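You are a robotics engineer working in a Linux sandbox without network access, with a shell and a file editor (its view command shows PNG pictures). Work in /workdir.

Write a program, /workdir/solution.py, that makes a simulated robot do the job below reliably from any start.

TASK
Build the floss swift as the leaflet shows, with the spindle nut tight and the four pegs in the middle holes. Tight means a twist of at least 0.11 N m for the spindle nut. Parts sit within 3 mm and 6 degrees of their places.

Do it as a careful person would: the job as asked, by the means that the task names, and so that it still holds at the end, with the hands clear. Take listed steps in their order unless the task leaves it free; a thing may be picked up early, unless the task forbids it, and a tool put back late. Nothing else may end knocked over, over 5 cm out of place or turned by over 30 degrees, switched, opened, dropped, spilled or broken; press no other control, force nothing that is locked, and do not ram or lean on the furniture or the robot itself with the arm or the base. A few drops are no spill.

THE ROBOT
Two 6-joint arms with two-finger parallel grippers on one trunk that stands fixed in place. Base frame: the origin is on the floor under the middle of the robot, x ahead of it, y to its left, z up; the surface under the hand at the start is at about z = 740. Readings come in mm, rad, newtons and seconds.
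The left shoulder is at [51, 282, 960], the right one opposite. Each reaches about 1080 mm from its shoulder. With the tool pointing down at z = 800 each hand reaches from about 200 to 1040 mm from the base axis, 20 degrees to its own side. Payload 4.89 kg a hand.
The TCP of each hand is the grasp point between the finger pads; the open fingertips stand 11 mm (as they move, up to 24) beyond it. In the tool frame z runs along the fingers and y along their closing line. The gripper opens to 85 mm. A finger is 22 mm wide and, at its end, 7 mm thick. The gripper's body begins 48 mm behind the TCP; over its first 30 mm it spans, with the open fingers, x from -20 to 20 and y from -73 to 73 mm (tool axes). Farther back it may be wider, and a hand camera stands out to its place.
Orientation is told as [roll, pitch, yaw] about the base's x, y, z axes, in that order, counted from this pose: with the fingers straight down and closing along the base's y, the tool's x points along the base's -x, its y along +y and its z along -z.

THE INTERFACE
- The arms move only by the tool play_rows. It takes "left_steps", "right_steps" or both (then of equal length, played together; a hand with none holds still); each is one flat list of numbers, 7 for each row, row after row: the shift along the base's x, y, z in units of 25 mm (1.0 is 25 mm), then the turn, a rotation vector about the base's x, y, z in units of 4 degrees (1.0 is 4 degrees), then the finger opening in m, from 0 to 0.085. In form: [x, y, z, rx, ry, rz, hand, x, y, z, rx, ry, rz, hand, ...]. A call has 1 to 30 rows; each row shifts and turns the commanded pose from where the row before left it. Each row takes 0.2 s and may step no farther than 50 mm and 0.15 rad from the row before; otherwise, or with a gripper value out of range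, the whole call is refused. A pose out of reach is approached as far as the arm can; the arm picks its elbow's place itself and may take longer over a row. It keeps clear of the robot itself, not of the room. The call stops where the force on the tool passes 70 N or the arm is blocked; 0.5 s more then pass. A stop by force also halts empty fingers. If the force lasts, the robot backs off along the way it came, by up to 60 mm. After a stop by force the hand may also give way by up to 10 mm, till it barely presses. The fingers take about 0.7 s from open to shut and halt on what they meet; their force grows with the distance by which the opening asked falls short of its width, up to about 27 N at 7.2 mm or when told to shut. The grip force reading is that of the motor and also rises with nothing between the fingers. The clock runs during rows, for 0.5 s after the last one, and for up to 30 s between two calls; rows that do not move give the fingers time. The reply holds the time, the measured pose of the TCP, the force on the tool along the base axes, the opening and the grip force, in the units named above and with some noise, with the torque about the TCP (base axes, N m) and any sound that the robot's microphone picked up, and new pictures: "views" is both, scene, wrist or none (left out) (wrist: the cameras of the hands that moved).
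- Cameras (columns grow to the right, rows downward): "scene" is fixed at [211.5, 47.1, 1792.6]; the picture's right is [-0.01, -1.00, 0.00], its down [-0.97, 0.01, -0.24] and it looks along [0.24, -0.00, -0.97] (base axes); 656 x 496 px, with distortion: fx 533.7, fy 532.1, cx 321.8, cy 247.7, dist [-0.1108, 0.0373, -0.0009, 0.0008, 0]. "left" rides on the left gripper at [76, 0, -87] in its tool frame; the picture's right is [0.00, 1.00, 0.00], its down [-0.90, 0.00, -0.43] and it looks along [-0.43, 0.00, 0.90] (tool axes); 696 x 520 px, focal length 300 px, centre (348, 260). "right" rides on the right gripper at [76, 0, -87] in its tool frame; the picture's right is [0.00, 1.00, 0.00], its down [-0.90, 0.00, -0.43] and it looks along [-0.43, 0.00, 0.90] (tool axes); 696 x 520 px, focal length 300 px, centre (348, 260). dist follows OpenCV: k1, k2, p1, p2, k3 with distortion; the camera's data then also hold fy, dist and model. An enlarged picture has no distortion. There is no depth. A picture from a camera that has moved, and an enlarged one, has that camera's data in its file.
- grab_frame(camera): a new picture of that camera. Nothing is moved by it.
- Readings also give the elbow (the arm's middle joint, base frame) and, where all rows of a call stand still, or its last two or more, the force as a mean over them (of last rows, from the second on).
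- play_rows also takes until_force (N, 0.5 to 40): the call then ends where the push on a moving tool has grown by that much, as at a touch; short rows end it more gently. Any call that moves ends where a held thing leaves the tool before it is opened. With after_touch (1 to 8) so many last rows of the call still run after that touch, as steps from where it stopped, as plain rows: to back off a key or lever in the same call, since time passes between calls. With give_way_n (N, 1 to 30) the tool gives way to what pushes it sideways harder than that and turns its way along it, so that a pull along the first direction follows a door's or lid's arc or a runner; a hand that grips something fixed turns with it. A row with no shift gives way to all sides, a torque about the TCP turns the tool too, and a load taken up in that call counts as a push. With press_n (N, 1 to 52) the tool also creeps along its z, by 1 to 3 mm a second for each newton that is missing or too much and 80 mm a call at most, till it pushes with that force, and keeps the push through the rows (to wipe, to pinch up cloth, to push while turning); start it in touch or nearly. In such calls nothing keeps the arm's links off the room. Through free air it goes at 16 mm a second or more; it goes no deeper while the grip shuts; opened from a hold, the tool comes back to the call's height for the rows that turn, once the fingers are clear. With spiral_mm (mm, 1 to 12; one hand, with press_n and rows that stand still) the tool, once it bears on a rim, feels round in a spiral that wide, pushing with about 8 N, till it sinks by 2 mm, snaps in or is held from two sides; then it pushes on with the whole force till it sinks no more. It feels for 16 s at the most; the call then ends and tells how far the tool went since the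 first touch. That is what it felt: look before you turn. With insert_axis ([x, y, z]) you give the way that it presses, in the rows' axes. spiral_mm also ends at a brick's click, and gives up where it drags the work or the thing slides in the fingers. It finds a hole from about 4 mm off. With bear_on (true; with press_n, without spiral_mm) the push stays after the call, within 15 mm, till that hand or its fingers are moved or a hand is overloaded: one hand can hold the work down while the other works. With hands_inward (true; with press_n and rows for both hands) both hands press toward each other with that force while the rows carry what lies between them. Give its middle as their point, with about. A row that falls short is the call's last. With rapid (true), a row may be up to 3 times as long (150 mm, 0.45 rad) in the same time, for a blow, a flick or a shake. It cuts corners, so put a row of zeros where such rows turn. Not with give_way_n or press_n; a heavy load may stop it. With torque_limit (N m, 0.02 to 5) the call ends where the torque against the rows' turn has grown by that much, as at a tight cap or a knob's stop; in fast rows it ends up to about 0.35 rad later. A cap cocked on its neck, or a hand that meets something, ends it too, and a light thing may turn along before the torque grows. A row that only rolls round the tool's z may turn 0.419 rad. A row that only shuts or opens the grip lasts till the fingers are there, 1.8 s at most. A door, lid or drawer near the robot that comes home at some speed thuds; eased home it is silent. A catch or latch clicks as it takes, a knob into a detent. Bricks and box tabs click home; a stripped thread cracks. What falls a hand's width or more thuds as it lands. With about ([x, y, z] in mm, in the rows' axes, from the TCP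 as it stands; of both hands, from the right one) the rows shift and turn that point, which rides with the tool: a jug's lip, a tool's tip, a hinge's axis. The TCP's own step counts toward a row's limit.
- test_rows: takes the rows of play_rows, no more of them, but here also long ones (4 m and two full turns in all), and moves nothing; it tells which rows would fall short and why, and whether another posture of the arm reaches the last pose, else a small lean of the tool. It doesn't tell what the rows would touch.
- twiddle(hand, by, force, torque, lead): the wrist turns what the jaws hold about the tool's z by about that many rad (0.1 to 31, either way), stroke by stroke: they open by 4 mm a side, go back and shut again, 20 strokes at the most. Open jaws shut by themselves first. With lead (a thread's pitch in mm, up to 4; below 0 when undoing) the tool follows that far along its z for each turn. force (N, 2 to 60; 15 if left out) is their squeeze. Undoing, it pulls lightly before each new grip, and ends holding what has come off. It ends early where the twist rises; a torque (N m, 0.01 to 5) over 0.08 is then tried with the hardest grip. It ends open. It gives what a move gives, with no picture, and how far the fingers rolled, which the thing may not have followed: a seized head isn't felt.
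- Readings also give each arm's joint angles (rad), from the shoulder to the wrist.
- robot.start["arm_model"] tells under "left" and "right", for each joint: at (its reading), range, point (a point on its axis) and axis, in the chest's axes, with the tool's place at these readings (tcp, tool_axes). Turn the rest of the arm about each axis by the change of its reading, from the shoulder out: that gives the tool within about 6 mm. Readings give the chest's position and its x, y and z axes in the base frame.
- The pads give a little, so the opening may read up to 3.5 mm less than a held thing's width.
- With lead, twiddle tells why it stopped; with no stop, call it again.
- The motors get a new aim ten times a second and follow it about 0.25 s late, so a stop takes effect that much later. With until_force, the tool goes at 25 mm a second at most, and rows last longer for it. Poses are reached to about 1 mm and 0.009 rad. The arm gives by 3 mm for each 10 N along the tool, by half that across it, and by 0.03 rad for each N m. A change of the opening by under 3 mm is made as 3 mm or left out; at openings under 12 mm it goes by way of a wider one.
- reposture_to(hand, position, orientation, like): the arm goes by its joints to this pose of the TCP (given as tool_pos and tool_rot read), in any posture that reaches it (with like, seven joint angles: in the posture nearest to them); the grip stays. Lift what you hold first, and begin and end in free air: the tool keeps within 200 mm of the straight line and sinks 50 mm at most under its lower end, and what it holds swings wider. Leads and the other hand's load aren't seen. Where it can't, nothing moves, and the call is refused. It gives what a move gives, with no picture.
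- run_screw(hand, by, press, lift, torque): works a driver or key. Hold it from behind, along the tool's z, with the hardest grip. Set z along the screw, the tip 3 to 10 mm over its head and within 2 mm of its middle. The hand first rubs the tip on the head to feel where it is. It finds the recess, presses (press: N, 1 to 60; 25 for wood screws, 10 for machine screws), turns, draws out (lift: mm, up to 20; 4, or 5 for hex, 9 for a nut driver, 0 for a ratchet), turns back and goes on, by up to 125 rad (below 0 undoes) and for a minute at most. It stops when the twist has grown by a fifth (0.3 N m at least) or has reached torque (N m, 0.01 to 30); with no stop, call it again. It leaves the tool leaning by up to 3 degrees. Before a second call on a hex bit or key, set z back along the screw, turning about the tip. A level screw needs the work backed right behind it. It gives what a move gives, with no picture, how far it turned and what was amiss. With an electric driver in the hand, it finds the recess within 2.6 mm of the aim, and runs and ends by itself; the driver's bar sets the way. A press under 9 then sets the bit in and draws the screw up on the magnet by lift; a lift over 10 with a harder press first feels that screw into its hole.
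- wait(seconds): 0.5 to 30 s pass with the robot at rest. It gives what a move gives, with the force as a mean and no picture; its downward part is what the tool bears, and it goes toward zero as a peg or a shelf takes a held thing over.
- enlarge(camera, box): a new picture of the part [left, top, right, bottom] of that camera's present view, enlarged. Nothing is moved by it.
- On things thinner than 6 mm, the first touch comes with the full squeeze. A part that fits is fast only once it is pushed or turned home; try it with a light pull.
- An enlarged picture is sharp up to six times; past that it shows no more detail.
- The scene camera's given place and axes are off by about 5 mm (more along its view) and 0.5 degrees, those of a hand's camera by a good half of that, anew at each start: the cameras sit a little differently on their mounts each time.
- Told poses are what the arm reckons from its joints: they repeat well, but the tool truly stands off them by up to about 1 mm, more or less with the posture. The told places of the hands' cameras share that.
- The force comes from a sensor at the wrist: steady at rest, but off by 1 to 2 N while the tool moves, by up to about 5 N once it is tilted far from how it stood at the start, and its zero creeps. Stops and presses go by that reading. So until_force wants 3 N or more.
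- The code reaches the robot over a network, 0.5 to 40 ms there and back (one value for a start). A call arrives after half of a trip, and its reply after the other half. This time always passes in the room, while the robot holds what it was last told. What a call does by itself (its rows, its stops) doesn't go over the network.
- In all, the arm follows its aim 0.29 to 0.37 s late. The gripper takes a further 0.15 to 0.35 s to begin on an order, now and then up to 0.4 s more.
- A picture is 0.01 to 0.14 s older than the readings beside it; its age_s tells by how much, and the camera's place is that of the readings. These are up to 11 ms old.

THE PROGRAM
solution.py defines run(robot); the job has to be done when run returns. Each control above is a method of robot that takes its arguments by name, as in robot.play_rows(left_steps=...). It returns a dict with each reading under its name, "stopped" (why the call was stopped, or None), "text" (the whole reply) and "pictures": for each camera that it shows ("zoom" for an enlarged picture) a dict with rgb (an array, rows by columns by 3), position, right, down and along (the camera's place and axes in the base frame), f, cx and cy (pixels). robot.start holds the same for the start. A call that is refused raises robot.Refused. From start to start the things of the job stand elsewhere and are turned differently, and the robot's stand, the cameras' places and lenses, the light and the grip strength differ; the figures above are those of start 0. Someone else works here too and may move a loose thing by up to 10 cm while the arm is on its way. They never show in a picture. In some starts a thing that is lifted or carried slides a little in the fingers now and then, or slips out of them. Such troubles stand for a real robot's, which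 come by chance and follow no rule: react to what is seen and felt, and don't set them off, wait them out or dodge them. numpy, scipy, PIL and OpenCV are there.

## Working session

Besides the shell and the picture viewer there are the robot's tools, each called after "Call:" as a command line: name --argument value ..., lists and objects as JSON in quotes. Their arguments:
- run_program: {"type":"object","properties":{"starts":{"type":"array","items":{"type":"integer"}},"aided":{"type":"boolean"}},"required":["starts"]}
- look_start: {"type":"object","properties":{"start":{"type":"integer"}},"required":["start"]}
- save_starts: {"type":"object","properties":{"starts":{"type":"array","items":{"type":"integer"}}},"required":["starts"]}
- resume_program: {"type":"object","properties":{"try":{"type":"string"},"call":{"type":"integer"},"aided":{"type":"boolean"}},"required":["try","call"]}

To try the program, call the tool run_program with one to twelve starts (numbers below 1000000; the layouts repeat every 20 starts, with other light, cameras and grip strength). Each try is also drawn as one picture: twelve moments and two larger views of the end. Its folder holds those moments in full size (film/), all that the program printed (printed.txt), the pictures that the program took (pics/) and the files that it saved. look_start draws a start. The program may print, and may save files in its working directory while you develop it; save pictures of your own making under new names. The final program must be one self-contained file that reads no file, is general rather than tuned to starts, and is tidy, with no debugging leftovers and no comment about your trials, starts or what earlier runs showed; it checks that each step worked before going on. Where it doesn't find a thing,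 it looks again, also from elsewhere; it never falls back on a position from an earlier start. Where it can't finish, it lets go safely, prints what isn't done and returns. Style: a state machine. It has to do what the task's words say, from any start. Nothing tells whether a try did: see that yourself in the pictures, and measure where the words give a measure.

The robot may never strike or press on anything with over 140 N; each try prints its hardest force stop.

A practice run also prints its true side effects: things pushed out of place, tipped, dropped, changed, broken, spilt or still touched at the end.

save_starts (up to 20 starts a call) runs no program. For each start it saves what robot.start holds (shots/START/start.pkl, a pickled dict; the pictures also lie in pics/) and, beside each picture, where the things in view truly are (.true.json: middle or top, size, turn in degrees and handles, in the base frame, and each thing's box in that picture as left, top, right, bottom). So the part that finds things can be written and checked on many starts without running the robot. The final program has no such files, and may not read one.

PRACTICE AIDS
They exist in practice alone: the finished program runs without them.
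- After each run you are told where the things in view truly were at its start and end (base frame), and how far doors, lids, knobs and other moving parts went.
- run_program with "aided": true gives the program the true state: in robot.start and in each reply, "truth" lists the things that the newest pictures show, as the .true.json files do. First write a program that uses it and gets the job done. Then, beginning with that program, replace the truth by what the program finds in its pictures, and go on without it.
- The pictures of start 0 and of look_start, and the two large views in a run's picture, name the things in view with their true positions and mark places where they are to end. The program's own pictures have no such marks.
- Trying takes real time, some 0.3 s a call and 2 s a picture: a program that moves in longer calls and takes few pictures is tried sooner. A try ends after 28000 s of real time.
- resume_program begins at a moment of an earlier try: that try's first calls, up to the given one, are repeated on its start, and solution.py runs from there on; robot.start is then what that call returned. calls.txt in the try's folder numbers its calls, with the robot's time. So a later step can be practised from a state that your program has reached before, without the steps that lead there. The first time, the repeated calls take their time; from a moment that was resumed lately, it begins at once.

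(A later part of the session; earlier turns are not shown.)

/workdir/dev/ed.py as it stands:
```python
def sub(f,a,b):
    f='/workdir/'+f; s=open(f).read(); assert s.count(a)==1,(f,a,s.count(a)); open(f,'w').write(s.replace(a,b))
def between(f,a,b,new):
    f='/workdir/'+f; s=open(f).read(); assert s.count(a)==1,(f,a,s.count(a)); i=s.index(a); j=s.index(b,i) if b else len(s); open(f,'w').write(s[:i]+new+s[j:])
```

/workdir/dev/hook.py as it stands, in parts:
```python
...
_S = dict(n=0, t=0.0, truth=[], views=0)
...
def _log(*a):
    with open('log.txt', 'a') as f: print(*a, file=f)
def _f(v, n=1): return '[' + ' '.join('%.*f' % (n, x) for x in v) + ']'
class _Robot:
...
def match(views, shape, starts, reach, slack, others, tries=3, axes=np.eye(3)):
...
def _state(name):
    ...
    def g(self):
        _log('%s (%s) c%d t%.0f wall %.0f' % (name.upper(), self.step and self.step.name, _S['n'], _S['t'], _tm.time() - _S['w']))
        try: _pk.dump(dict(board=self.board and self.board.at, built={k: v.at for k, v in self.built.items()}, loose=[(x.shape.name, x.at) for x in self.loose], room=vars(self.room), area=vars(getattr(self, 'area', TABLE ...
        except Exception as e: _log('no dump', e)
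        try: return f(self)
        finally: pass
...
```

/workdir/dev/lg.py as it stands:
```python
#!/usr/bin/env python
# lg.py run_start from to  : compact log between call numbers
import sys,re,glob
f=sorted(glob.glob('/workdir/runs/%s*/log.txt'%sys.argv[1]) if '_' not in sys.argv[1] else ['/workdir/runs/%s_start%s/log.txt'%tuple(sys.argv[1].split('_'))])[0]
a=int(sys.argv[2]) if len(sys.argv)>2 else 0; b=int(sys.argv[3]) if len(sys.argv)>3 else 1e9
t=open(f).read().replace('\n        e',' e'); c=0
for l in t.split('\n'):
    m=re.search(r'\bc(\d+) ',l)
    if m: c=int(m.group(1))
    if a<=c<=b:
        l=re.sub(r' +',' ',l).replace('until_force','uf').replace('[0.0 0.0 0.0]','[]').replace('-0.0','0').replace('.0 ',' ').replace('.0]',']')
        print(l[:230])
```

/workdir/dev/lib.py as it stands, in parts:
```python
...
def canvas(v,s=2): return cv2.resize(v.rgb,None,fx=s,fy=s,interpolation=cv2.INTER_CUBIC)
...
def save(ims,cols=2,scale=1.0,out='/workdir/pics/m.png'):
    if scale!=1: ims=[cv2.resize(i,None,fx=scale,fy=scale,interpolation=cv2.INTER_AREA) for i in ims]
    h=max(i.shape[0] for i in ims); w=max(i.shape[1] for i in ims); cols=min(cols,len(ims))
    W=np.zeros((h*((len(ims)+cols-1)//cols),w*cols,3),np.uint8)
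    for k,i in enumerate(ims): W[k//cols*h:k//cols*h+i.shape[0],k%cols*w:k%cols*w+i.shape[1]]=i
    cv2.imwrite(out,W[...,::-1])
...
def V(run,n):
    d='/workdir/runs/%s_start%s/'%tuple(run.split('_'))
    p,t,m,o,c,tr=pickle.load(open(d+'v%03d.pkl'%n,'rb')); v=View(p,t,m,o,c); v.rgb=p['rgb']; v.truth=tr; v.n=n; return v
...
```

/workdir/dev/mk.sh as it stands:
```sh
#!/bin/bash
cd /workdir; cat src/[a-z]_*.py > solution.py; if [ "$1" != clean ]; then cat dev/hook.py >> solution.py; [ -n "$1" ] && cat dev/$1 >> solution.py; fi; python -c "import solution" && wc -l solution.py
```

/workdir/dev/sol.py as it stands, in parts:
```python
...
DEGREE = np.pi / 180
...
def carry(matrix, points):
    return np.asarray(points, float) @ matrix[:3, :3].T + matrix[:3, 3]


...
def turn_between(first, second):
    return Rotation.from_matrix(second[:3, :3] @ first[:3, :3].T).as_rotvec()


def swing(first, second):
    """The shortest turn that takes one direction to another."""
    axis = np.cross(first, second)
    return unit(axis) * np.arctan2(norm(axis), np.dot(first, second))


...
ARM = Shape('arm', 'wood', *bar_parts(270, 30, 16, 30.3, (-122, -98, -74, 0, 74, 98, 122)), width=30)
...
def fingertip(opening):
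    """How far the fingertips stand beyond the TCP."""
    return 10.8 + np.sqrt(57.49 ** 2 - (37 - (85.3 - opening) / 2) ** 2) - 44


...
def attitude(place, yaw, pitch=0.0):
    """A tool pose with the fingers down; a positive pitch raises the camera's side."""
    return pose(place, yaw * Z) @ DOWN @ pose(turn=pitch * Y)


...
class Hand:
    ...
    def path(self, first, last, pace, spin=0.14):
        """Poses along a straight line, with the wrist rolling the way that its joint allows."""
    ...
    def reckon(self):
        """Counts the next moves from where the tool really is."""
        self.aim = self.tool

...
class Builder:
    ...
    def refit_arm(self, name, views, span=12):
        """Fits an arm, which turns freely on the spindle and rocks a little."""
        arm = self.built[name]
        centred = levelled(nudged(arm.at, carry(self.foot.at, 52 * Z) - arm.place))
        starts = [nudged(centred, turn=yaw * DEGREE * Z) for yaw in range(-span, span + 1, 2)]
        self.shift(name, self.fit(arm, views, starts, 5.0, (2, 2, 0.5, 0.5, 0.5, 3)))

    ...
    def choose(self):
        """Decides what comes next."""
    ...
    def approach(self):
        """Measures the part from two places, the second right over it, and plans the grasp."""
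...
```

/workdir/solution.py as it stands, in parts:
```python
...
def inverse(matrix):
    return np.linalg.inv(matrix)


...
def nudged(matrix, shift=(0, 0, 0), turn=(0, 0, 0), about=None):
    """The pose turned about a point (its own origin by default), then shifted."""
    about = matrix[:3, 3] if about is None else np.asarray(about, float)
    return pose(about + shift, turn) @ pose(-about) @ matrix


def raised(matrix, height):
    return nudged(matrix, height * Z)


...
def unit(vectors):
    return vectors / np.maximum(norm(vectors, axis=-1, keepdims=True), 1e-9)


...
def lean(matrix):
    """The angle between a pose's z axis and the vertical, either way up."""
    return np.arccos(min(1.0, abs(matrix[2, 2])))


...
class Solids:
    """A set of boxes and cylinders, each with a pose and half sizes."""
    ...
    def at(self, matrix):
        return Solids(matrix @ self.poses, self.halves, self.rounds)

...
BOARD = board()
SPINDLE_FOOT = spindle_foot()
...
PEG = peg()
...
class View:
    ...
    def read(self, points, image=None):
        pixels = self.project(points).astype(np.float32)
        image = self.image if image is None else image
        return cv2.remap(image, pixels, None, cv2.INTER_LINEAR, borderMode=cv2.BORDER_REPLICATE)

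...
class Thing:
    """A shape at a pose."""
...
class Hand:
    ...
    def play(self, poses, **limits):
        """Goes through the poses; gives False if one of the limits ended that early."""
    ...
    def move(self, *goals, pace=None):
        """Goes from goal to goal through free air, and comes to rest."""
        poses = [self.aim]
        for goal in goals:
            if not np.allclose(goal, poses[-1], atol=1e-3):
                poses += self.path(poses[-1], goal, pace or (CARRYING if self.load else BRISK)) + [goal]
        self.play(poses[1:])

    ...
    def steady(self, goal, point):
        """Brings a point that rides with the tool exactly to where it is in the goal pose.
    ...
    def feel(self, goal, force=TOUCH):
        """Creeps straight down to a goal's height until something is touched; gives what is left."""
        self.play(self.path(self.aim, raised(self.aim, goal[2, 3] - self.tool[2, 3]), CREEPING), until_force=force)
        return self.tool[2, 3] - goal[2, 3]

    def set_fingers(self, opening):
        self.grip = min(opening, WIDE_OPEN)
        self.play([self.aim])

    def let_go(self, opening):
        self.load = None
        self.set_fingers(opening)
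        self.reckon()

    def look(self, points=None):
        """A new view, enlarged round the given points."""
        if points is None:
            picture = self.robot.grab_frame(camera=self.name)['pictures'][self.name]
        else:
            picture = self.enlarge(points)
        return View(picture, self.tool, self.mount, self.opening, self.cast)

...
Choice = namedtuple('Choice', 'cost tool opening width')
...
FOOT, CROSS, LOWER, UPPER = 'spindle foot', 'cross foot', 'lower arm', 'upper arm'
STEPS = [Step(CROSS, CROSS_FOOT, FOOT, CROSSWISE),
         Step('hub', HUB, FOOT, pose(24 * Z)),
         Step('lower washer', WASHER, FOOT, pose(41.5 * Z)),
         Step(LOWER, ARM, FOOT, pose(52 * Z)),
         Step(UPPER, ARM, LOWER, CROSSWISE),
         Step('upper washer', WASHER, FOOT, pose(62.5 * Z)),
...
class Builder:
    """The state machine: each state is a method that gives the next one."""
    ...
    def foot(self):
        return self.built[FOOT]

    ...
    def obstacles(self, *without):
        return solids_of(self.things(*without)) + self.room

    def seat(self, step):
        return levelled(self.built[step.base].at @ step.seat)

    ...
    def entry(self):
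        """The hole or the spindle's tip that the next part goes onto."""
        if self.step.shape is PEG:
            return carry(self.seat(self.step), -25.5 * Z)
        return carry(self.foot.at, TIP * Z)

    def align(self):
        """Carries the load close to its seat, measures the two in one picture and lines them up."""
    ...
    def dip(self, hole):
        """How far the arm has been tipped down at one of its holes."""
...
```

View /workdir/pics/m.png

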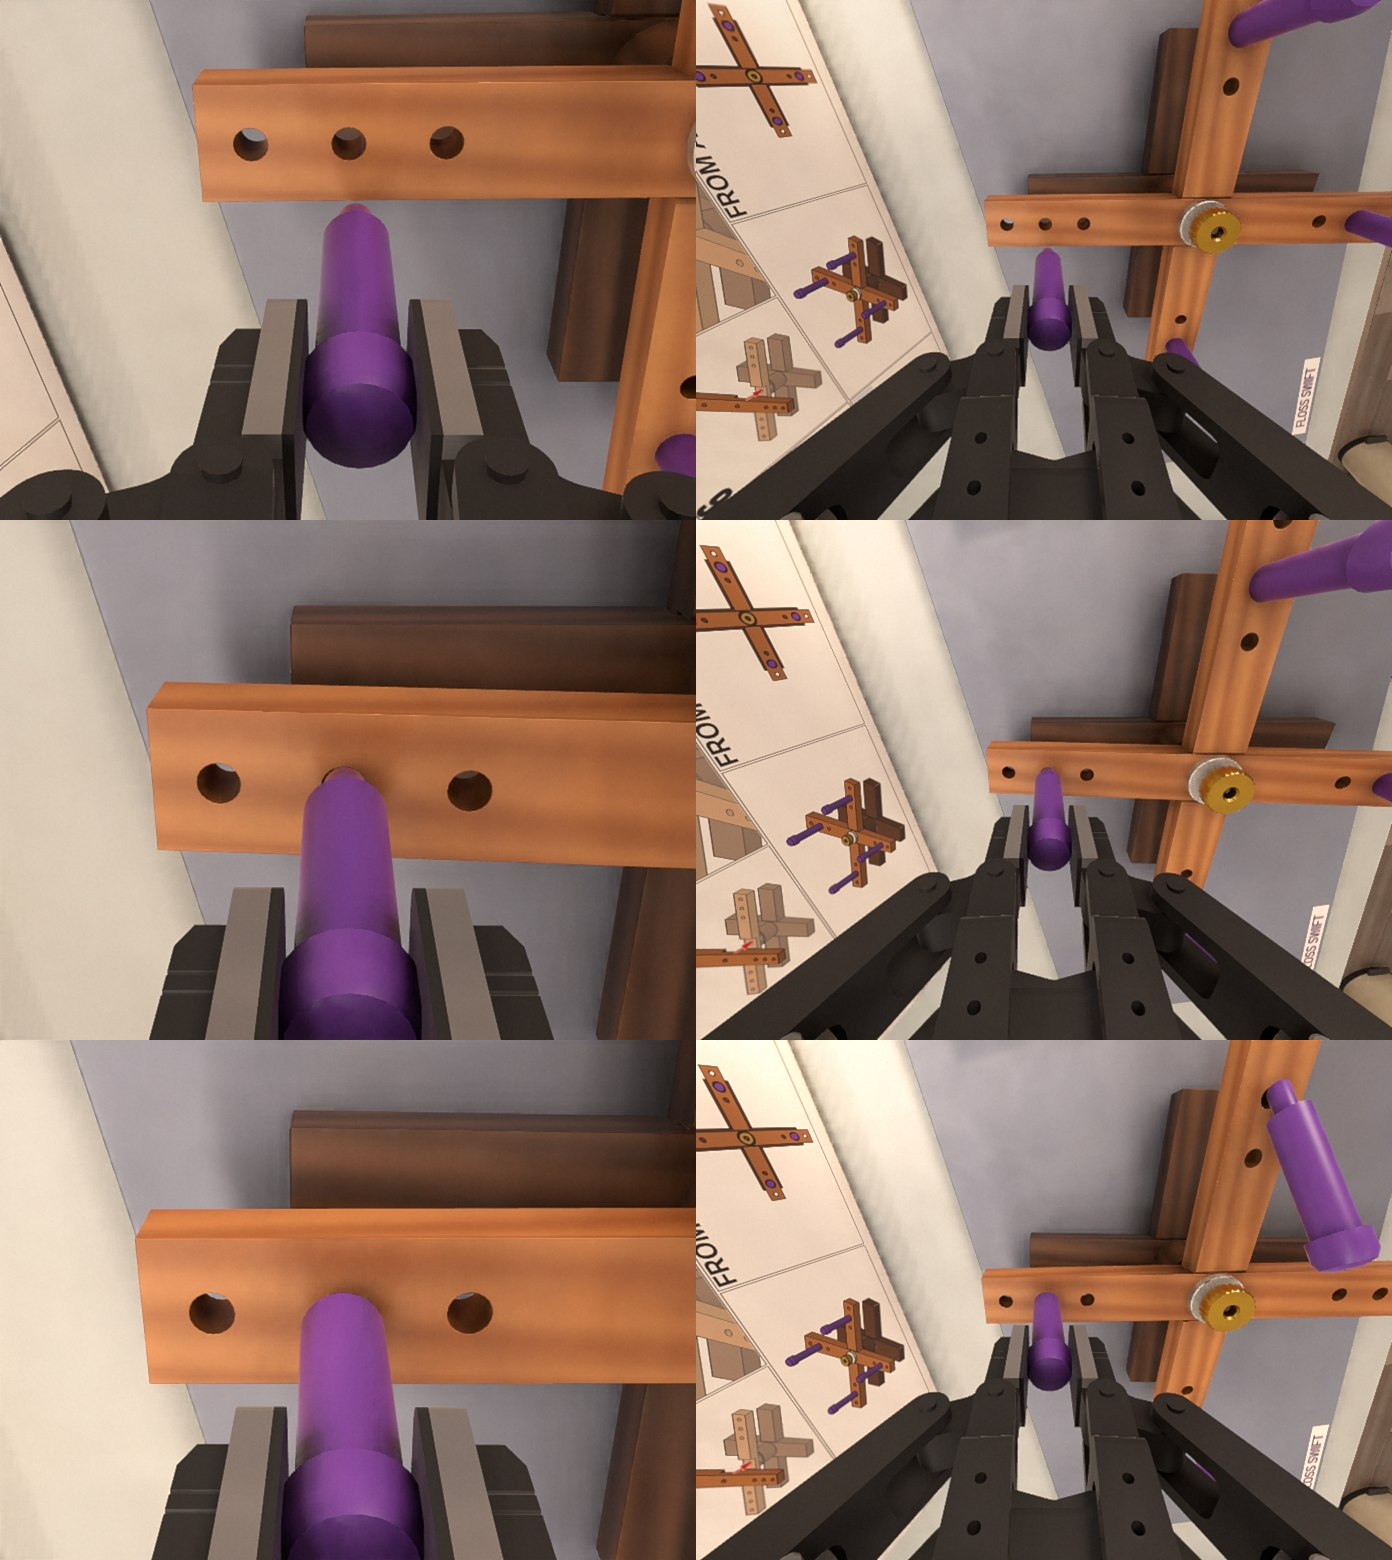

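```bash
cd /workdir/dev; cat > res.py <<'E'
#!/usr/bin/env python
# res.py RUN_START CALL [extra.py] [state] : builds a solution.py that goes on from a dumped state
import sys,glob,base64,subprocess
run,call=sys.argv[1],int(sys.argv[2])
d='/workdir/runs/%s_start%s/'%tuple(run.split('_'))
fs=sorted(glob.glob(d+'s%03d_%s.pkl'%(call,sys.argv[4] if len(sys.argv)>4 else '*')),key=lambda f:'choose' not in f)
print(fs[0])
code='''
import base64 as _b64
_D = _pk.loads(_b64.b64decode(%r))
_SH = {s.name: s for s in list(globals().values()) if isinstance(s, Shape)}
def _load(robot):
    r = _Robot(robot); _S['n'] = %d; _S['w'] = _tm.time()
    start = dict(robot.start); start['pictures'] = {}
    for h in ('left', 'right'):
        g = r.grab_frame(camera=h); start['pictures'][h] = g['pictures'][h]
        for k in g:
            if k not in start: start[k] = g[k]
    r.start = start
    b = Builder(r); D = _D
    b.board = Thing(BOARD, D['board'])
    shapes = {s.name: s.shape for s in STEPS}; shapes[FOOT] = SPINDLE_FOOT
    b.built = {k: Thing(shapes[k], v) for k, v in D['built'].items()}
    b.loose = [Thing(_SH[n], at) for n, at in D['loose']]
    b.room = Solids(**D['room']); b.area = Solids(**D['area'])
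    for h in (b.left, b.right):
        h.aim, h.grip, h.mount, h.cast, l = D['hands'][h.name]
        h.load = l and Thing(_SH[l[0]], l[1])
    b.hand = getattr(b, D['hand'])
    for k, v in D.get('more', {}).items(): setattr(b, k, v)
    if D.get('choice'): b.choice = Choice(*D['choice'])
    if D.get('thing') is not None: b.thing = b.loose[D['thing']]
    return b
def _go(b):
    b.locate, first = (lambda: getattr(b, _D['state'])), b.locate
    b.run()
def run(robot):
    try: _go(_load(robot))
    except Exception:
        _log(_tb.format_exc()); raise
    _log('END t%%.0f wall %%.0f' %% (_S['t'], _tm.time() - _S['w']))
'''%(base64.b64encode(open(fs[0],'rb').read()).decode(),call)
if len(sys.argv)>3 and sys.argv[3]!='-': code+=open('/workdir/dev/'+sys.argv[3]).read()
open('/workdir/dev/_res.py','w').write(code)
subprocess.run(['/workdir/dev/mk.sh','_res.py'])
E
chmod +x res.py
python - <<'E'
from ed import *
sub('dev/hook.py',"state=name), open(","state=name, more={k: getattr(self, k) for k in ('depth', 'run_down', 'idle_torque') if hasattr(self, k)}, choice=self.choice and tuple(self.choice), thing=self.loose.index(self.thing) if self.thing in self.loose else None), open(")
E
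cat > x_drop.py <<'E'
def _go(b):
    hand = b.hand
    tests = [(0.7, 0, 2.5), (-0.7, 0, 2.5), (1.1, 0, 1.0), (-1.1, 0, 1.0), (0, 1.0, 1.0), (0.0, 0, 2.5), (1.0, 0, 3), (-1.0, 0, 3), (1.5, 0, 1), (-1.5, 0, 1)]
    step = b.step
    for dr, dt, enter in tests:
        b.align()
        goal, hole = b.choice.tool, b.entry()
        out = unit((hole - b.foot.place) * (1, 1, 0))
        over = nudged(raised(goal, b.depth + 4), dr * out + dt * np.cross(Z, out))
        hand.steady(over, hole + 4 * Z)
        hand.feel(raised(goal, b.depth - enter), 3.0)
        d = b.dip(hole)
        load = hand.load
        hand.let_go(hand.opening + 3)
        hand.play([hand.aim] * 2)
        part = Thing(PEG, b.seat(step))
        v = [hand.look(part.points), hand.look()]
        fit = match(v, PEG, [raised(part.at, r) for r in (0, 4, 8, 12)], 3.0, (1, 1, 3, 3, 3, 3), b.obstacles())
        print('test', dr, dt, enter, 'dip %.1f' % d, 'merit %.2f' % fit.merit, _f(fit.at[:3, 3] - part.place), 'lean %.1f' % np.degrees(lean(fit.at)), 'dip after %.1f' % b.dip(hole))
        if fit.merit < .5: break
        part.at = fit.at
        hand.set_fingers(hand.opening + 12)
        hand.move(nudged(goal, fit.at[:3, 3] - b.seat(step)[:3, 3]), pace=4.0)
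        hand.set_fingers(0)
        hold = inverse(hand.tool) @ fit.at
        hand.load = Thing(PEG, nudged(hold, -hold[1, 3] * Y))
        hand.move(raised(hand.aim, 25), pace=4.0)
E
./res.py 024_5 355 x_drop.py; head -3 ../runs/024_start5/calls.txt | cut -c1-200; sed -n 354,357p ../runs/024_start5/calls.txt | cut -c1-160
```

```text
1736 solution.py
/workdir/runs/024_start5/s355_align.pkl
1 2.5 s play_rows
2 4.5 s play_rows
3 4.5 s enlarge
354 496.2 s play_rows
355 497.9 s play_rows
356 497.9 s test_rows
357 501.9 s play_rows
```

Call:
resume_program --try "runs/024_start5" --call 355 --aided true

```text
start 5: the program crashed; ended at 514 s after 22 calls; force stops 0; side effects: none; picture: runs/025_start5/film.png
truly, at the start (base frame, mm): cross foot middle [595.0, 295.0, 758.0], turned 0.0 degrees; wooden hub middle [465.0, -155.0, 764.0], turned -143.0 degrees; nylon washer middle [590.0, -175.0, 760.0], turned -90.0 degrees; nylon washer middle [670.0, -175.0, 760.0], turned -90.0 degrees; swift arm middle [603.0, 365.0, 757.0], turned 0.0 degrees; swift arm middle [603.0, 430.0, 757.0], turned 0.0 degrees; swift peg middle [505.0, -95.0, 790.0], turned -90.0 degrees; swift peg middle [565.0, -95.0, 790.0], turned -90.0 degrees; swift peg middle [625.0, -95.0, 790.0], turned -90.0 degrees; swift peg middle [685.0, -95.0, 790.0], turned -90.0 degrees; spindle nut middle [455.0, -277.0, 751.0], turned 6.0 degrees; spindle foot middle [600.0, 100.0, 791.0], turned -90.0 degrees; floss swift board middle [595.0, 100.0, 752.0], turned -90.0 degrees
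truly, at the end (base frame, mm): cross foot middle [599.0, 100.0, 758.0], turned -14.0 degrees; wooden hub middle [599.0, 100.0, 782.0], turned -157.0 degrees; nylon washer middle [599.0, 100.0, 821.0], turned -93.0 degrees; swift arm middle [598.0, 100.0, 810.0], turned -133.0 degrees; swift arm middle [598.0, 100.0, 810.0], turned -43.0 degrees; swift peg middle [484.0, 70.0, 758.0], turned -148.0 degrees; swift peg middle [790.0, -38.0, 749.0], turned 13.0 degrees; swift peg middle [666.0, 173.0, 844.0], turned -122.0 degrees; swift peg middle [673.0, 33.0, 841.0], turned -9.0 degrees; spindle nut middle [599.0, 100.0, 831.0], turned 87.0 degrees; spindle foot middle [599.0, 100.0, 791.0], turned -104.0 degrees; floss swift board middle [595.0, 100.0, 752.0], turned -90.0 degrees; swift leaflet middle [926.0, 78.0, 873.0], turned -93.0 degrees
Traceback (most recent call last):
  File "solution.py", line 1706, in run
    try: _go(_load(robot))
         ~~~^^^^^^^^^^^^^^
  File "solution.py", line 1728, in _go
    print('test', dr, dt, enter, 'dip %.1f' % d, 'merit %.2f' % fit.merit, _f(fit.at[:3, 3] - part.place), 'lean %.1f' % np.degrees(lean(fit.at)), 'dip after %.1f' % b.dip(hole))
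                                                                                                                                                                      ~~~~~^^^^^^
  File "solution.py", line 1453, in dip
    tipped = self.fit(arm, views, starts, 2.0, (0.3, 0.3, 0.3, 1, 3, 2))
  File "solution.py", line 1097, in fit
    raise Setback(f'the {thing.shape.name} is not where it was expected')
<run_path>.Setback: the arm is not where it was expected
```

```bash
cd /workdir; dev/lg.py 025_5 | head -40 | cut -c1-180; cd dev;  cat > t.py <<'E'
from lib import *
fs=sorted(glob.glob('/workdir/runs/025_start5/v*.pkl')); print([f[-7:-4] for f in fs])
ims=[canvas(V('025_5',int(f[-7:-4])),1) for f in fs[-6:]]
save(ims,3,0.7)
E
python t.py
```

```text
ALIGN (fourth peg) c357 t0 wall 1
 choice ('cost 1.4 room 5.0', '[695.8 77.9 884.1]', 'yaw 76 pitch 0 open 31') 0.03s
 c359 t502 r n16 [699.4 92.8 906.9] [0.6 0.1 76.3] F [0.3 -0.6 0.3] Tz 0.04 o 18.9 g 26.3 e [-0.1 -0.7 -1.7] [-0.1 0.2 -0.2]
 m1 peg v [360] merit 0.81 seen 82 [699 93.4 866.2] tilt [0 0.7] up yaw 76.2 d [0.1 0.9 -1.3] err [0 1.4 -0.8] 0.09s
 m2 arm v [360, 361] merit 0.93 seen 305 [600.3 100.8 809.5] tilt [-0.1 -0.1] dn yaw 166.6 d [-0.6 1.1 -0.1] err [0.3 0.8 -0.5] 0.11s
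 choice ('cost 0.7 room 5.0', '[695.4 77.6 885.3]', 'yaw 76 pitch 0 open 31') 0.01s
 c363 t503.9 r n5 [695.5 77.6 902] [-0.2 -0.2 76.6] F [-0.1 0 0.5] Tz 0.04 o 18.9 g 25.9 e [0.1 0 0.2] [0.2 -0.1 0]
 c364 t505.1 r n2 [694.7 77.2 901.9] [-0.2 -0.2 76.6] F [0.2 -0.2 0.6] Tz 0.04 o 18.9 g 25.9 e [-0.6 -0.1 0.2] [0.2 -0.1 0]
 c365 t506.2 r n2 [695.5 77.9 901.8] [-0.2 -0.2 76.6] F [-0.1 0.5 0] Tz 0.02 o 18.9 g 26.2 e [-0.3 0.4 0.2] [0.2 -0.1 0]
 c366 t507.3 r n2 [695.2 77.4 902.1] [-0.2 -0.2 76.6] F [0.3 0 -0.1] Tz 0.05 o 18.9 g 25.4 e [-0.4 0.3 0.5] [0.2 -0.1 0]
 c367 t508.4 r n2 [696.1 76.9 901.8] [-0.2 -0.2 76.6] F [-0.3 0.7 0.5] Tz 0.05 o 18.9 g 26.1 e [-0.3 0 0.4] [0.2 -0.1 0]
 c368 t509.5 r n2 [696.1 77.3 901.5] [-0.2 -0.2 76.6] F [0.9 0.2 0.5] Tz 0.05 o 18.9 g 25.8 e [-0.3 0.1 0.1] [0.2 -0.1 0]
 c369 t510.8 r n3 [696.2 77.3 895.3] [-0.2 -0.1 76.6] F [-0.5 -0.3 0.6] Tz 0.02 o 18.9 g 26 uf e [-0.2 0.1 0.1] [0.1 -0.1 0]
 m3 arm v [370, 371] merit 0.91 seen 275 [600.6 100.6 809.4] tilt [0 0.1] dn yaw 166.6 d [0.3 -0.2 -0.1] err [-0.4 0.6 -0.6] 0.05s
 c372 t512.9 r n1 [696.2 77.3 895.3] [-0.2 -0.2 76.6] F [-0.5 -0.4 0.5] Tz 0.03 o 22.4 g 0.1 e [-0.2 0.1 0.1] [0.2 -0.1 0]
 c373 t514 r n2 [696.2 77.3 895.3] [-0.2 -0.1 76.6] F [-0.6 -0.3 0.5] Tz 0.02 o 22.4 g 0.1 e [] [-0.1 0 0]
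 m4 peg v [374, 375] merit 0.10 seen 149 [692.3 77.1 855.9] tilt [-1 -1.1] up yaw 166.6 d [-3.2 -1 12.8] err [18.3 42.1 13.9] 0.07s
 m5 arm v [376, 377] merit 0.12 seen 299 [600.2 101.1 809.6] tilt [-0.3 0.1] dn yaw 166.7 d [-0.1 0.2 0.1] err [2.2 1.1 -0.4] 0.06s
Traceback (most recent call last):
 File "solution.py", line 1706, in run
 try: _go(_load(robot))
 ~~~^^^^^^^^^^^^^^
 File "solution.py", line 1728, in _go
 print('test', dr, dt, enter, 'dip %.1f' % d, 'merit %.2f' % fit.merit, _f(fit.at[:3, 3] - part.place), 'lean %.1f' % np.degrees(lean(fit.at)), 'dip after %.1f' % b.dip(hole))
 ~~~~~^^^^^^
 File "solution.py", line 1453, in dip
 tipped = self.fit(arm, views, starts, 2.0, (0.3, 0.3, 0.3, 1, 3, 2))
 File "solution.py", line 1097, in fit
 raise Setback(f'the {thing.shape.name} is not where it was expected')
<run_path>.Setback: the arm is not where it was expected


['360', '361', '370', '371', '374', '375', '376', '377']
```

View /workdir/pics/m.png

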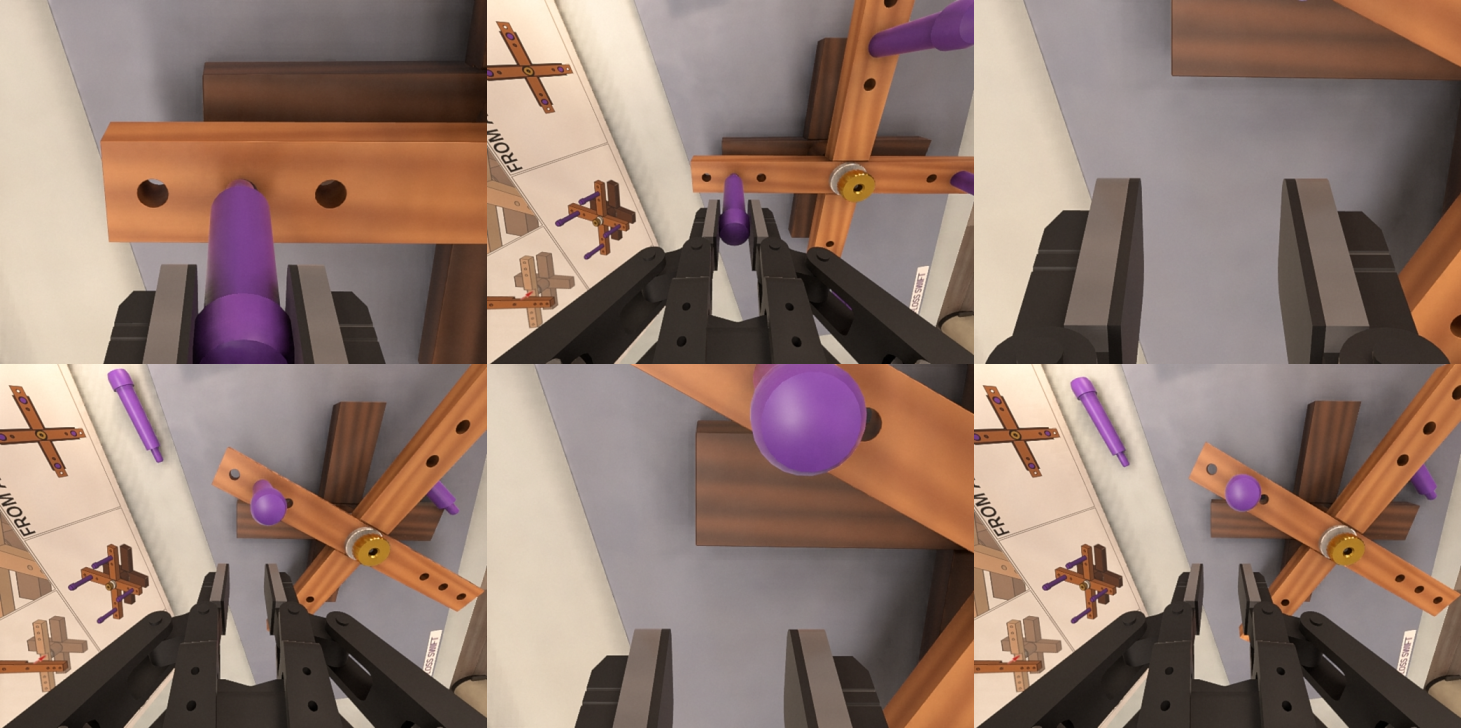

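```bash
cd /workdir/dev; cat > x_scan.py <<'E'
def _go(b):
    hand = b.hand
    step = b.step
    b.align()
    goal, hole = b.choice.tool, b.entry()
    out = unit((hole - b.foot.place) * (1, 1, 0)); tan = np.cross(Z, out)
    for dr, dt in [(0,0),(0.4,0),(0.8,0),(1.2,0),(1.6,0),(-0.4,0),(-0.8,0),(0.5,0.5),(0.5,-0.5),(0.5,1.0),(0.5,-1.0),(0,0)]:
        b.refit_arm(step.base, [hand.look()])
        h2 = b.entry()
        over = nudged(raised(goal, b.depth + 3), dr * out + dt * tan)
        hand.move(over, pace=2.0)
        hand.steady(over, hole + 3 * Z)
        res = []
        for enter in (1.5, 3.0, 4.5):
            hand.play(hand.path(hand.aim, raised(hand.aim, goal[2, 3] + b.depth - enter - hand.tool[2, 3]), 1.6))
            tip = carry(hand.tool @ inverse(raised(goal, b.depth)), hole) - hole
            d = b.dip(hole)
            res.append('(%.2f %.2f %.1f) dip %.1f' % (tip @ out, tip @ tan, -tip[2], d))
            if d > 1.2: break
        print('hole %.2f %.2f |' % ((h2 - hole) @ out, (h2 - hole) @ tan), *res)
        hand.play(hand.path(hand.aim, raised(hand.aim, enter + 3), 1.2))
E
./res.py 024_5 355 x_scan.py
```

```text
1730 solution.py
/workdir/runs/024_start5/s355_align.pkl
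```

Call:
resume_program --try "runs/024_start5" --call 355 --aided true

```text
start 5: the program crashed; ended at 540 s after 60 calls; force stops 0; side effects: swift peg1 on the floor; swift peg4 is still touched; picture: runs/026_start5/film.png
truly, at the start (base frame, mm): cross foot middle [595.0, 295.0, 758.0], turned 0.0 degrees; wooden hub middle [465.0, -155.0, 764.0], turned -143.0 degrees; nylon washer middle [590.0, -175.0, 760.0], turned -90.0 degrees; nylon washer middle [670.0, -175.0, 760.0], turned -90.0 degrees; swift arm middle [603.0, 365.0, 757.0], turned 0.0 degrees; swift arm middle [603.0, 430.0, 757.0], turned 0.0 degrees; swift peg middle [505.0, -95.0, 790.0], turned -90.0 degrees; swift peg middle [565.0, -95.0, 790.0], turned -90.0 degrees; swift peg middle [625.0, -95.0, 790.0], turned -90.0 degrees; swift peg middle [685.0, -95.0, 790.0], turned -90.0 degrees; spindle nut middle [455.0, -277.0, 751.0], turned 6.0 degrees; spindle foot middle [600.0, 100.0, 791.0], turned -90.0 degrees; floss swift board middle [595.0, 100.0, 752.0], turned -90.0 degrees
truly, at the end (base frame, mm): cross foot middle [604.0, 94.0, 758.0], turned -13.0 degrees; wooden hub middle [604.0, 95.0, 782.0], turned -156.0 degrees; nylon washer middle [605.0, 94.0, 820.0], turned -60.0 degrees; swift arm middle [604.0, 94.0, 810.0], turned -88.0 degrees; swift arm middle [604.0, 94.0, 810.0], turned 3.0 degrees; swift peg middle [267.0, 10.0, 9.0], turned -173.0 degrees; swift peg middle [497.0, -53.0, 758.0], turned -64.0 degrees; swift peg middle [505.0, 227.0, 758.0], turned -107.0 degrees; swift peg middle [696.0, 77.0, 857.0], turned -13.0 degrees; spindle nut middle [605.0, 94.0, 831.0], turned 88.0 degrees; spindle foot middle [605.0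, 94.0, 791.0], turned -103.0 degrees; floss swift board middle [595.0, 100.0, 752.0], turned -90.0 degrees; swift leaflet middle [926.0, 78.0, 873.0], turned -93.0 degrees
hole 0.19 0.17 | (-0.18 0.02 1.3) dip 0.0 (0.12 -0.04 3.4) dip 1.1 (0.10 0.06 4.2) dip 2.1
hole 0.17 -0.13 | (0.43 0.05 1.0) dip -0.1 (0.33 0.03 3.2) dip 0.2 (0.45 -0.05 4.3) dip -0.2
hole 0.22 -0.34 | (0.84 0.04 2.1) dip -0.0 (0.43 0.05 2.9) dip 0.5 (0.53 0.07 4.0) dip -0.1
Traceback (most recent call last):
  File "solution.py", line 1706, in run
    try: _go(_load(robot))
         ~~~^^^^^^^^^^^^^^
  File "solution.py", line 1726, in _go
    d = b.dip(hole)
  File "solution.py", line 1453, in dip
    tipped = self.fit(arm, views, starts, 2.0, (0.3, 0.3, 0.3, 1, 3, 2))
  File "solution.py", line 1097, in fit
    raise Setback(f'the {thing.shape.name} is not where it was expected')
<run_path>.Setback: the arm is not where it was expected
```

```bash
cd /workdir; dev/lg.py 026_5 385 430 | cut -c1-170; cd dev;  cat > t.py <<'E'
from lib import *
fs=sorted(glob.glob('/workdir/runs/026_start5/v*.pkl')); print([f[-7:-4] for f in fs])
ims=[canvas(V('026_5',int(f[-7:-4])),1) for f in fs[-6:]]
save(ims,3,0.7)
E
python t.py
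```

```text
 c385 t519.3 r n2 [695.6 77.5 894.7] [-0.2 -0.1 76.8] F [-0.1 0.2 0.1] Tz 0.03 o 18.9 g 25.3 e [-0.2 0.4 0.4] [0.1 -0.1 0.1]
 m9 arm v [386, 387] merit 0.91 seen 275 [600.3 100.7 809.5] tilt [-0.1 0] dn yaw 166.5 d [0 0 -0.1] err [0.3 0.7 -0.5] 0.07s
 c388 t520.3 r n1 [695.7 77.4 893.6] [-0.2 -0.1 76.8] F [0 0.3 -0.5] Tz 0.02 o 18.9 g 25.7 e [-0.1 0.3 0.6] [0.1 -0.1 0.1]
 m10 arm v [389, 390] merit 0.91 seen 267 [600.5 100.7 809.8] tilt [-0.1 -0.1] dn yaw 166.5 d [0.1 0 0.1] err [0.5 0.7 -0.2] 0.07s
 c391 t522.5 r n7 [695.7 77.3 901.2] [-0.2 -0.1 76.8] F [-0.3 0 -0.1] Tz 0.04 o 18.9 g 25.9 e [-0.1 0.2 0.7] [0.1 -0.1 0.1]
 m11 arm v [392] merit 0.86 seen 171 [600.4 100.6 809.6] tilt [-0.1 0] dn yaw 166.5 d [-0.5 0.9 0] err [0.4 0.6 -0.4] 0.07s
 c393 t523.8 r n2 [695.7 77.3 900.9] [-0.2 -0.1 76.8] F [0 0 0.1] Tz 0.05 o 18.9 g 26.1 e [-0.5 -0.2 0] [0.1 -0.1 0.1]
 c394 t524.9 r n2 [696.4 78.1 901.6] [-0.2 -0.1 76.8] F [-0.3 0.1 0.2] Tz 0.03 o 18.9 g 26 e [-0.1 0.5 0.7] [0.1 -0.1 0.1]
 c395 t526 r n2 [696 77 900.6] [-0.2 -0.1 76.8] F [0.2 -0.5 -0.1] Tz 0.05 o 18.9 g 25.2 e [-0.3 0 0.3] [0.1 -0.1 0.1]
 c396 t527.1 r n2 [696.1 77.5 901.1] [-0.2 -0.1 76.8] F [0.5 0.5 0.4] Tz 0.04 o 18.9 g 26.2 e [-0.2 0.3 0.6] [0.1 -0.1 0.1]
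 c397 t528.4 r n3 [696.1 77.4 895.8] [-0.2 -0.1 76.8] F [0.9 -0.4 0] Tz 0.03 o 18.9 g 25.5 e [-0.2 0.2 0] [0.1 -0.1 0.1]
 m12 arm v [398, 399] merit 0.91 seen 279 [600.6 100.5 809.5] tilt [-0.1 -0.1] dn yaw 166.5 d [0.2 -0.1 -0.1] err [0.6 0.5 -0.5] 0.07s
 c400 t529.4 r n1 [695.7 77.5 895] [-0.2 -0.1 76.8] F [1 -0.3 0.1] Tz 0.04 o 18.9 g 25.9 e [-0.6 0.3 0.1] [0.1 -0.1 0.1]
 m13 arm v [401, 402] merit 0.91 seen 279 [600.3 100.6 809.6] tilt [-0.1 0.2] dn yaw 166.5 d [-0.1 0 0] err [-0.7 0.6 -0.4] 0.07s
 c403 t530.6 r n2 [695.8 77.5 893.9] [-0.2 -0.1 76.8] F [0.6 0.2 0.5] Tz 0.05 o 18.9 g 25.7 e [-0.5 0.3 0.6] [0.1 -0.1 0.1]
 m14 arm v [404, 405] merit 0.91 seen 273 [600.5 100.6 809.6] tilt [-0.1 -0.1] dn yaw 166.5 d [0.1 0 0] err [-0.5 0.6 -0.4] 0.08s
 c406 t532.8 r n7 [695.5 77.6 901] [-0.2 -0.1 76.8] F [-0.4 0.2 0.4] Tz 0.02 o 18.9 g 26.1 e [-0.8 0.4 0.2] [0.1 -0.1 0.1]
 m15 arm v [407] merit 0.73 seen 169 [601.6 100.8 809.3] tilt [-0.5 -1.7] dn yaw 167.2 d [0.7 1.1 -0.3] err [0.6 0.8 -0.7] 0.08s
 c408 t534 r n2 [696.3 77.6 900.7] [0 -0.1 76.8] F [-1.2 0.4 0.2] Tz 0.03 o 18.9 g 25.7 e [-0.3 0.2 -0.2] [0.1 0.1 0.1]
 c409 t535.1 r n2 [697.2 77.3 901.5] [-0.3 -0.1 76.8] F [0.8 1 0.4] Tz 0.04 o 18.9 g 25.8 e [0.2 0.3 0.4] [0.1 -0.2 0.1]
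 c410 t536.2 r n2 [696.8 76.9 901.2] [-0.2 -0.1 76.8] F [-0.5 0.9 0.5] Tz 0.06 o 18.9 g 25.5 e [0.4 -0.1 0.6] [0.1 0 0.1]
 c411 t537.3 r n2 [696.6 77.7 901] [-0.2 -0.1 76.8] F [0.6 0.5 1.2] Tz 0.04 o 18.9 g 25.7 e [0.4 0.5 0.6] [0.1 0 0.1]
 c412 t538.4 r n2 [696.3 77.2 900.8] [-0.2 -0.1 76.8] F [0.5 0.3 0.5] Tz 0.05 o 18.9 g 25.8 heard: thud, thud e [0.2 0.2 0.4] [0.1 0 0.1]
 c413 t539.7 r n3 [696.1 77.2 896.6] [-0.2 -0.1 76.8] F [0.5 0 0.8] Tz 0.04 o 18.9 g 24.9 e [0 0.2 0.6] [0.1 0 0.1]
 m16 arm v [414, 415] merit 0.13 seen 263 [601.6 101.8 809.3] tilt [-0.4 -1.7] dn yaw 167.6 d [0 1 0] err [-2.4 7.8 -0.7] 0.07s
Traceback (most recent call last):
 File "solution.py", line 1706, in run
 try: _go(_load(robot))
 ~~~^^^^^^^^^^^^^^
 File "solution.py", line 1726, in _go
 d = b.dip(hole)
 File "solution.py", line 1453, in dip
 tipped = self.fit(arm, views, starts, 2.0, (0.3, 0.3, 0.3, 1, 3, 2))
 File "solution.py", line 1097, in fit
 raise Setback(f'the {thing.shape.name} is not where it was expected')
<run_path>.Setback: the arm is not where it was expected


['360', '361', '365', '368', '369', '371', '372', '374', '375', '377', '383', '384', '386', '387', '389', '390', '392', '398', '399', '401', '402', '404', '405', '407', '414', '415']
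```

View /workdir/pics/m.png

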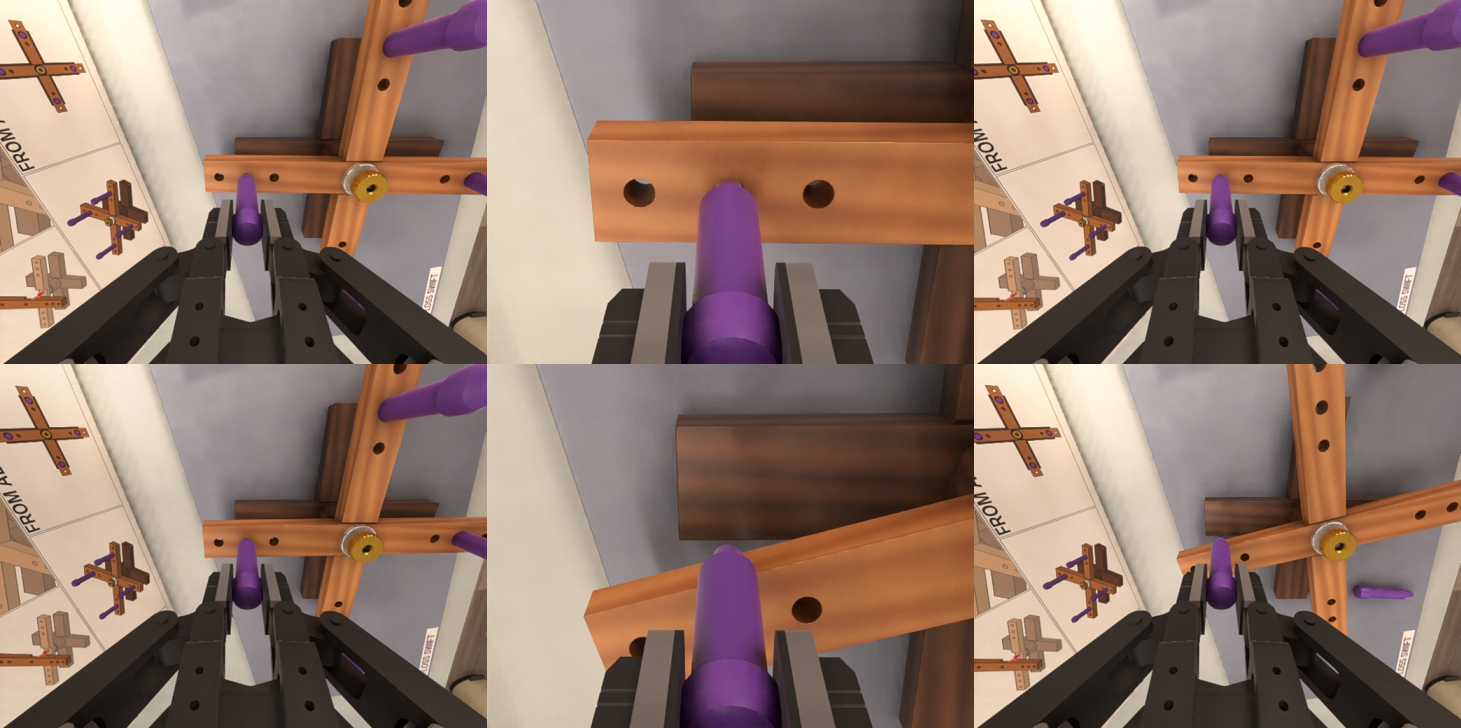

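```bash
cd /workdir/dev; cat > x_drop2.py <<'E'
def _go(b):
    hand = b.hand
    state = b.align
    while True:
        if state == b.release:
            step = b.step
            goal = b.choice.tool
            for k in range(4):
                hand.move(raised(hand.aim, 9), pace=2.0)
                hand.set_fingers(hand.opening + 4)
                hand.play([hand.aim] * 3)
                v = [hand.look()]
                arm = b.built[step.base]
                was = arm.at
                fit = match(v, ARM, [nudged(arm.at, turn=a * DEGREE * Z) for a in range(-30, 31, 2)], 5.0, (2, 2, 1, 3, 3, 3), b.obstacles(arm))
                part = Thing(PEG, b.seat(step))
                pf = match(v, PEG, [raised(part.at, r) for r in (0, 4, 8, 12)], 3.0, (1, 1, 3, 3, 3, 3), b.obstacles())
                print(step.name, k, 'arm %.2f' % fit.merit, _f(np.degrees(turn_between(was, fit.at))), 'peg %.2f' % pf.merit, _f(pf.at[:3, 3] - part.place))
                if pf.merit < .45 or fit.merit < .5: return
                hand.set_fingers(hand.opening + 8)
                hand.move(nudged(raised(goal, -1.5), (pf.at[:3, 3] - part.place) * (1, 1, 0)), pace=4.0)
                if k < 3: hand.set_fingers(0)
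        state = state()
        if state == b.true_up: break
E
./res.py 024_5 282 x_drop2.py align
```

```text
1733 solution.py
/workdir/runs/024_start5/s282_align.pkl
```

Call:
resume_program --try "runs/024_start5" --call 282 --aided true

```text
start 5: the program crashed; ended at 473 s after 42 calls; force stops 0; side effects: none; picture: runs/027_start5/film.png
truly, at the start (base frame, mm): cross foot middle [595.0, 295.0, 758.0], turned 0.0 degrees; wooden hub middle [465.0, -155.0, 764.0], turned -143.0 degrees; nylon washer middle [590.0, -175.0, 760.0], turned -90.0 degrees; nylon washer middle [670.0, -175.0, 760.0], turned -90.0 degrees; swift arm middle [603.0, 365.0, 757.0], turned 0.0 degrees; swift arm middle [603.0, 430.0, 757.0], turned 0.0 degrees; swift peg middle [505.0, -95.0, 790.0], turned -90.0 degrees; swift peg middle [565.0, -95.0, 790.0], turned -90.0 degrees; swift peg middle [625.0, -95.0, 790.0], turned -90.0 degrees; swift peg middle [685.0, -95.0, 790.0], turned -90.0 degrees; spindle nut middle [455.0, -277.0, 751.0], turned 6.0 degrees; spindle foot middle [600.0, 100.0, 791.0], turned -90.0 degrees; floss swift board middle [595.0, 100.0, 752.0], turned -90.0 degrees
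truly, at the end (base frame, mm): cross foot middle [601.0, 100.0, 758.0], turned -13.0 degrees; wooden hub middle [601.0, 100.0, 782.0], turned -157.0 degrees; nylon washer middle [600.0, 100.0, 820.0], turned -67.0 degrees; swift arm middle [601.0, 100.0, 810.0], turned -99.0 degrees; swift arm middle [600.0, 100.0, 810.0], turned -9.0 degrees; swift peg middle [505.0, -95.0, 790.0], turned -90.0 degrees; swift peg middle [565.0, -95.0, 790.0], turned -90.0 degrees; swift peg middle [616.0, 197.0, 843.0], turned -109.0 degrees; swift peg middle [685.0, -95.0, 790.0], turned -90.0 degrees; spindle nut middle [601.0, 100.0, 831.0], turned 87.0 degrees; spindle foot middle [601.0, 100.0, 791.0], turned -103.0 degrees; floss swift board middle [595.0, 100.0, 752.0], turned -90.0 degrees; swift leaflet middle [926.0, 78.0, 873.0], turned -93.0 degrees
first peg 0 arm 0.82 [-0.1 0.2 -0.1] peg 0.79 [-0.4 0.3 0.1]
first peg 1 arm 0.82 [-0.1 0.0 -0.1] peg 0.77 [0.2 -0.1 -0.6]
first peg 2 arm 0.82 [-0.2 0.0 3.4] peg 0.74 [-4.1 0.7 -1.7]
first peg 3 arm 0.82 [-0.2 0.1 3.4] peg 0.75 [-4.2 0.3 -2.0]
Traceback (most recent call last):
  File "solution.py", line 1706, in run
    try: _go(_load(robot))
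         ~~~^^^^^^^^^^^^^^
  File "solution.py", line 1732, in _go
    state = state()
  File "solution.py", line 1661, in g
    try: return f(self)
                ~^^^^^^
  File "solution.py", line 1477, in release
    raise Setback(f'the {step.name} is not seated')
<run_path>.Setback: the first peg is not seated
```

```bash
cd /workdir/dev; cat > x_hang.py <<'E'
def _go(b):
    b.choose(); b.approach()
    hand, peg = b.hand, b.thing
    tool = attitude(carry(peg.at, (-12.5 + fingertip(14.9)) * Z), 0)
    hand.reckon(); hand.move(raised(tool, 40)); hand.steady(raised(tool, 40), tool[:3, 3] + 40 * Z)
    hand.feel(tool)
    def see(tag):
        v = [hand.look(peg.points), hand.look()]
        f = match(v[:1], PEG, [raised(peg.at, r) for r in (0, 3, 6, 9)], 3.0, (1, 1, 3, 3, 3, 3), Solids())
        print(tag, 'open', hand.opening, 'merit %.2f' % f.merit, 'rise', _f(f.at[:3, 3] - peg.place), 'in tool', _f((inverse(hand.tool) @ f.at)[:3, 3]), 'tilt', _f(np.degrees(swing(Z, f.at[:3, 2]))))
    for o in (16.0, 15.5, 16.5, 17.0, 17.5, 16.0):
        hand.set_fingers(0); see('shut')
        hand.move(raised(hand.aim, 9), pace=3.0); see('lifted')
        hand.set_fingers(o); hand.play([hand.aim] * 3); see('loose %.1f' % o)
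        hand.move(raised(hand.aim, -9), pace=2.0); see('down')
        hand.set_fingers(30)
E
./res.py 024_5 345 x_hang.py choose
```

```text
1725 solution.py
/workdir/runs/024_start5/s345_choose.pkl
```

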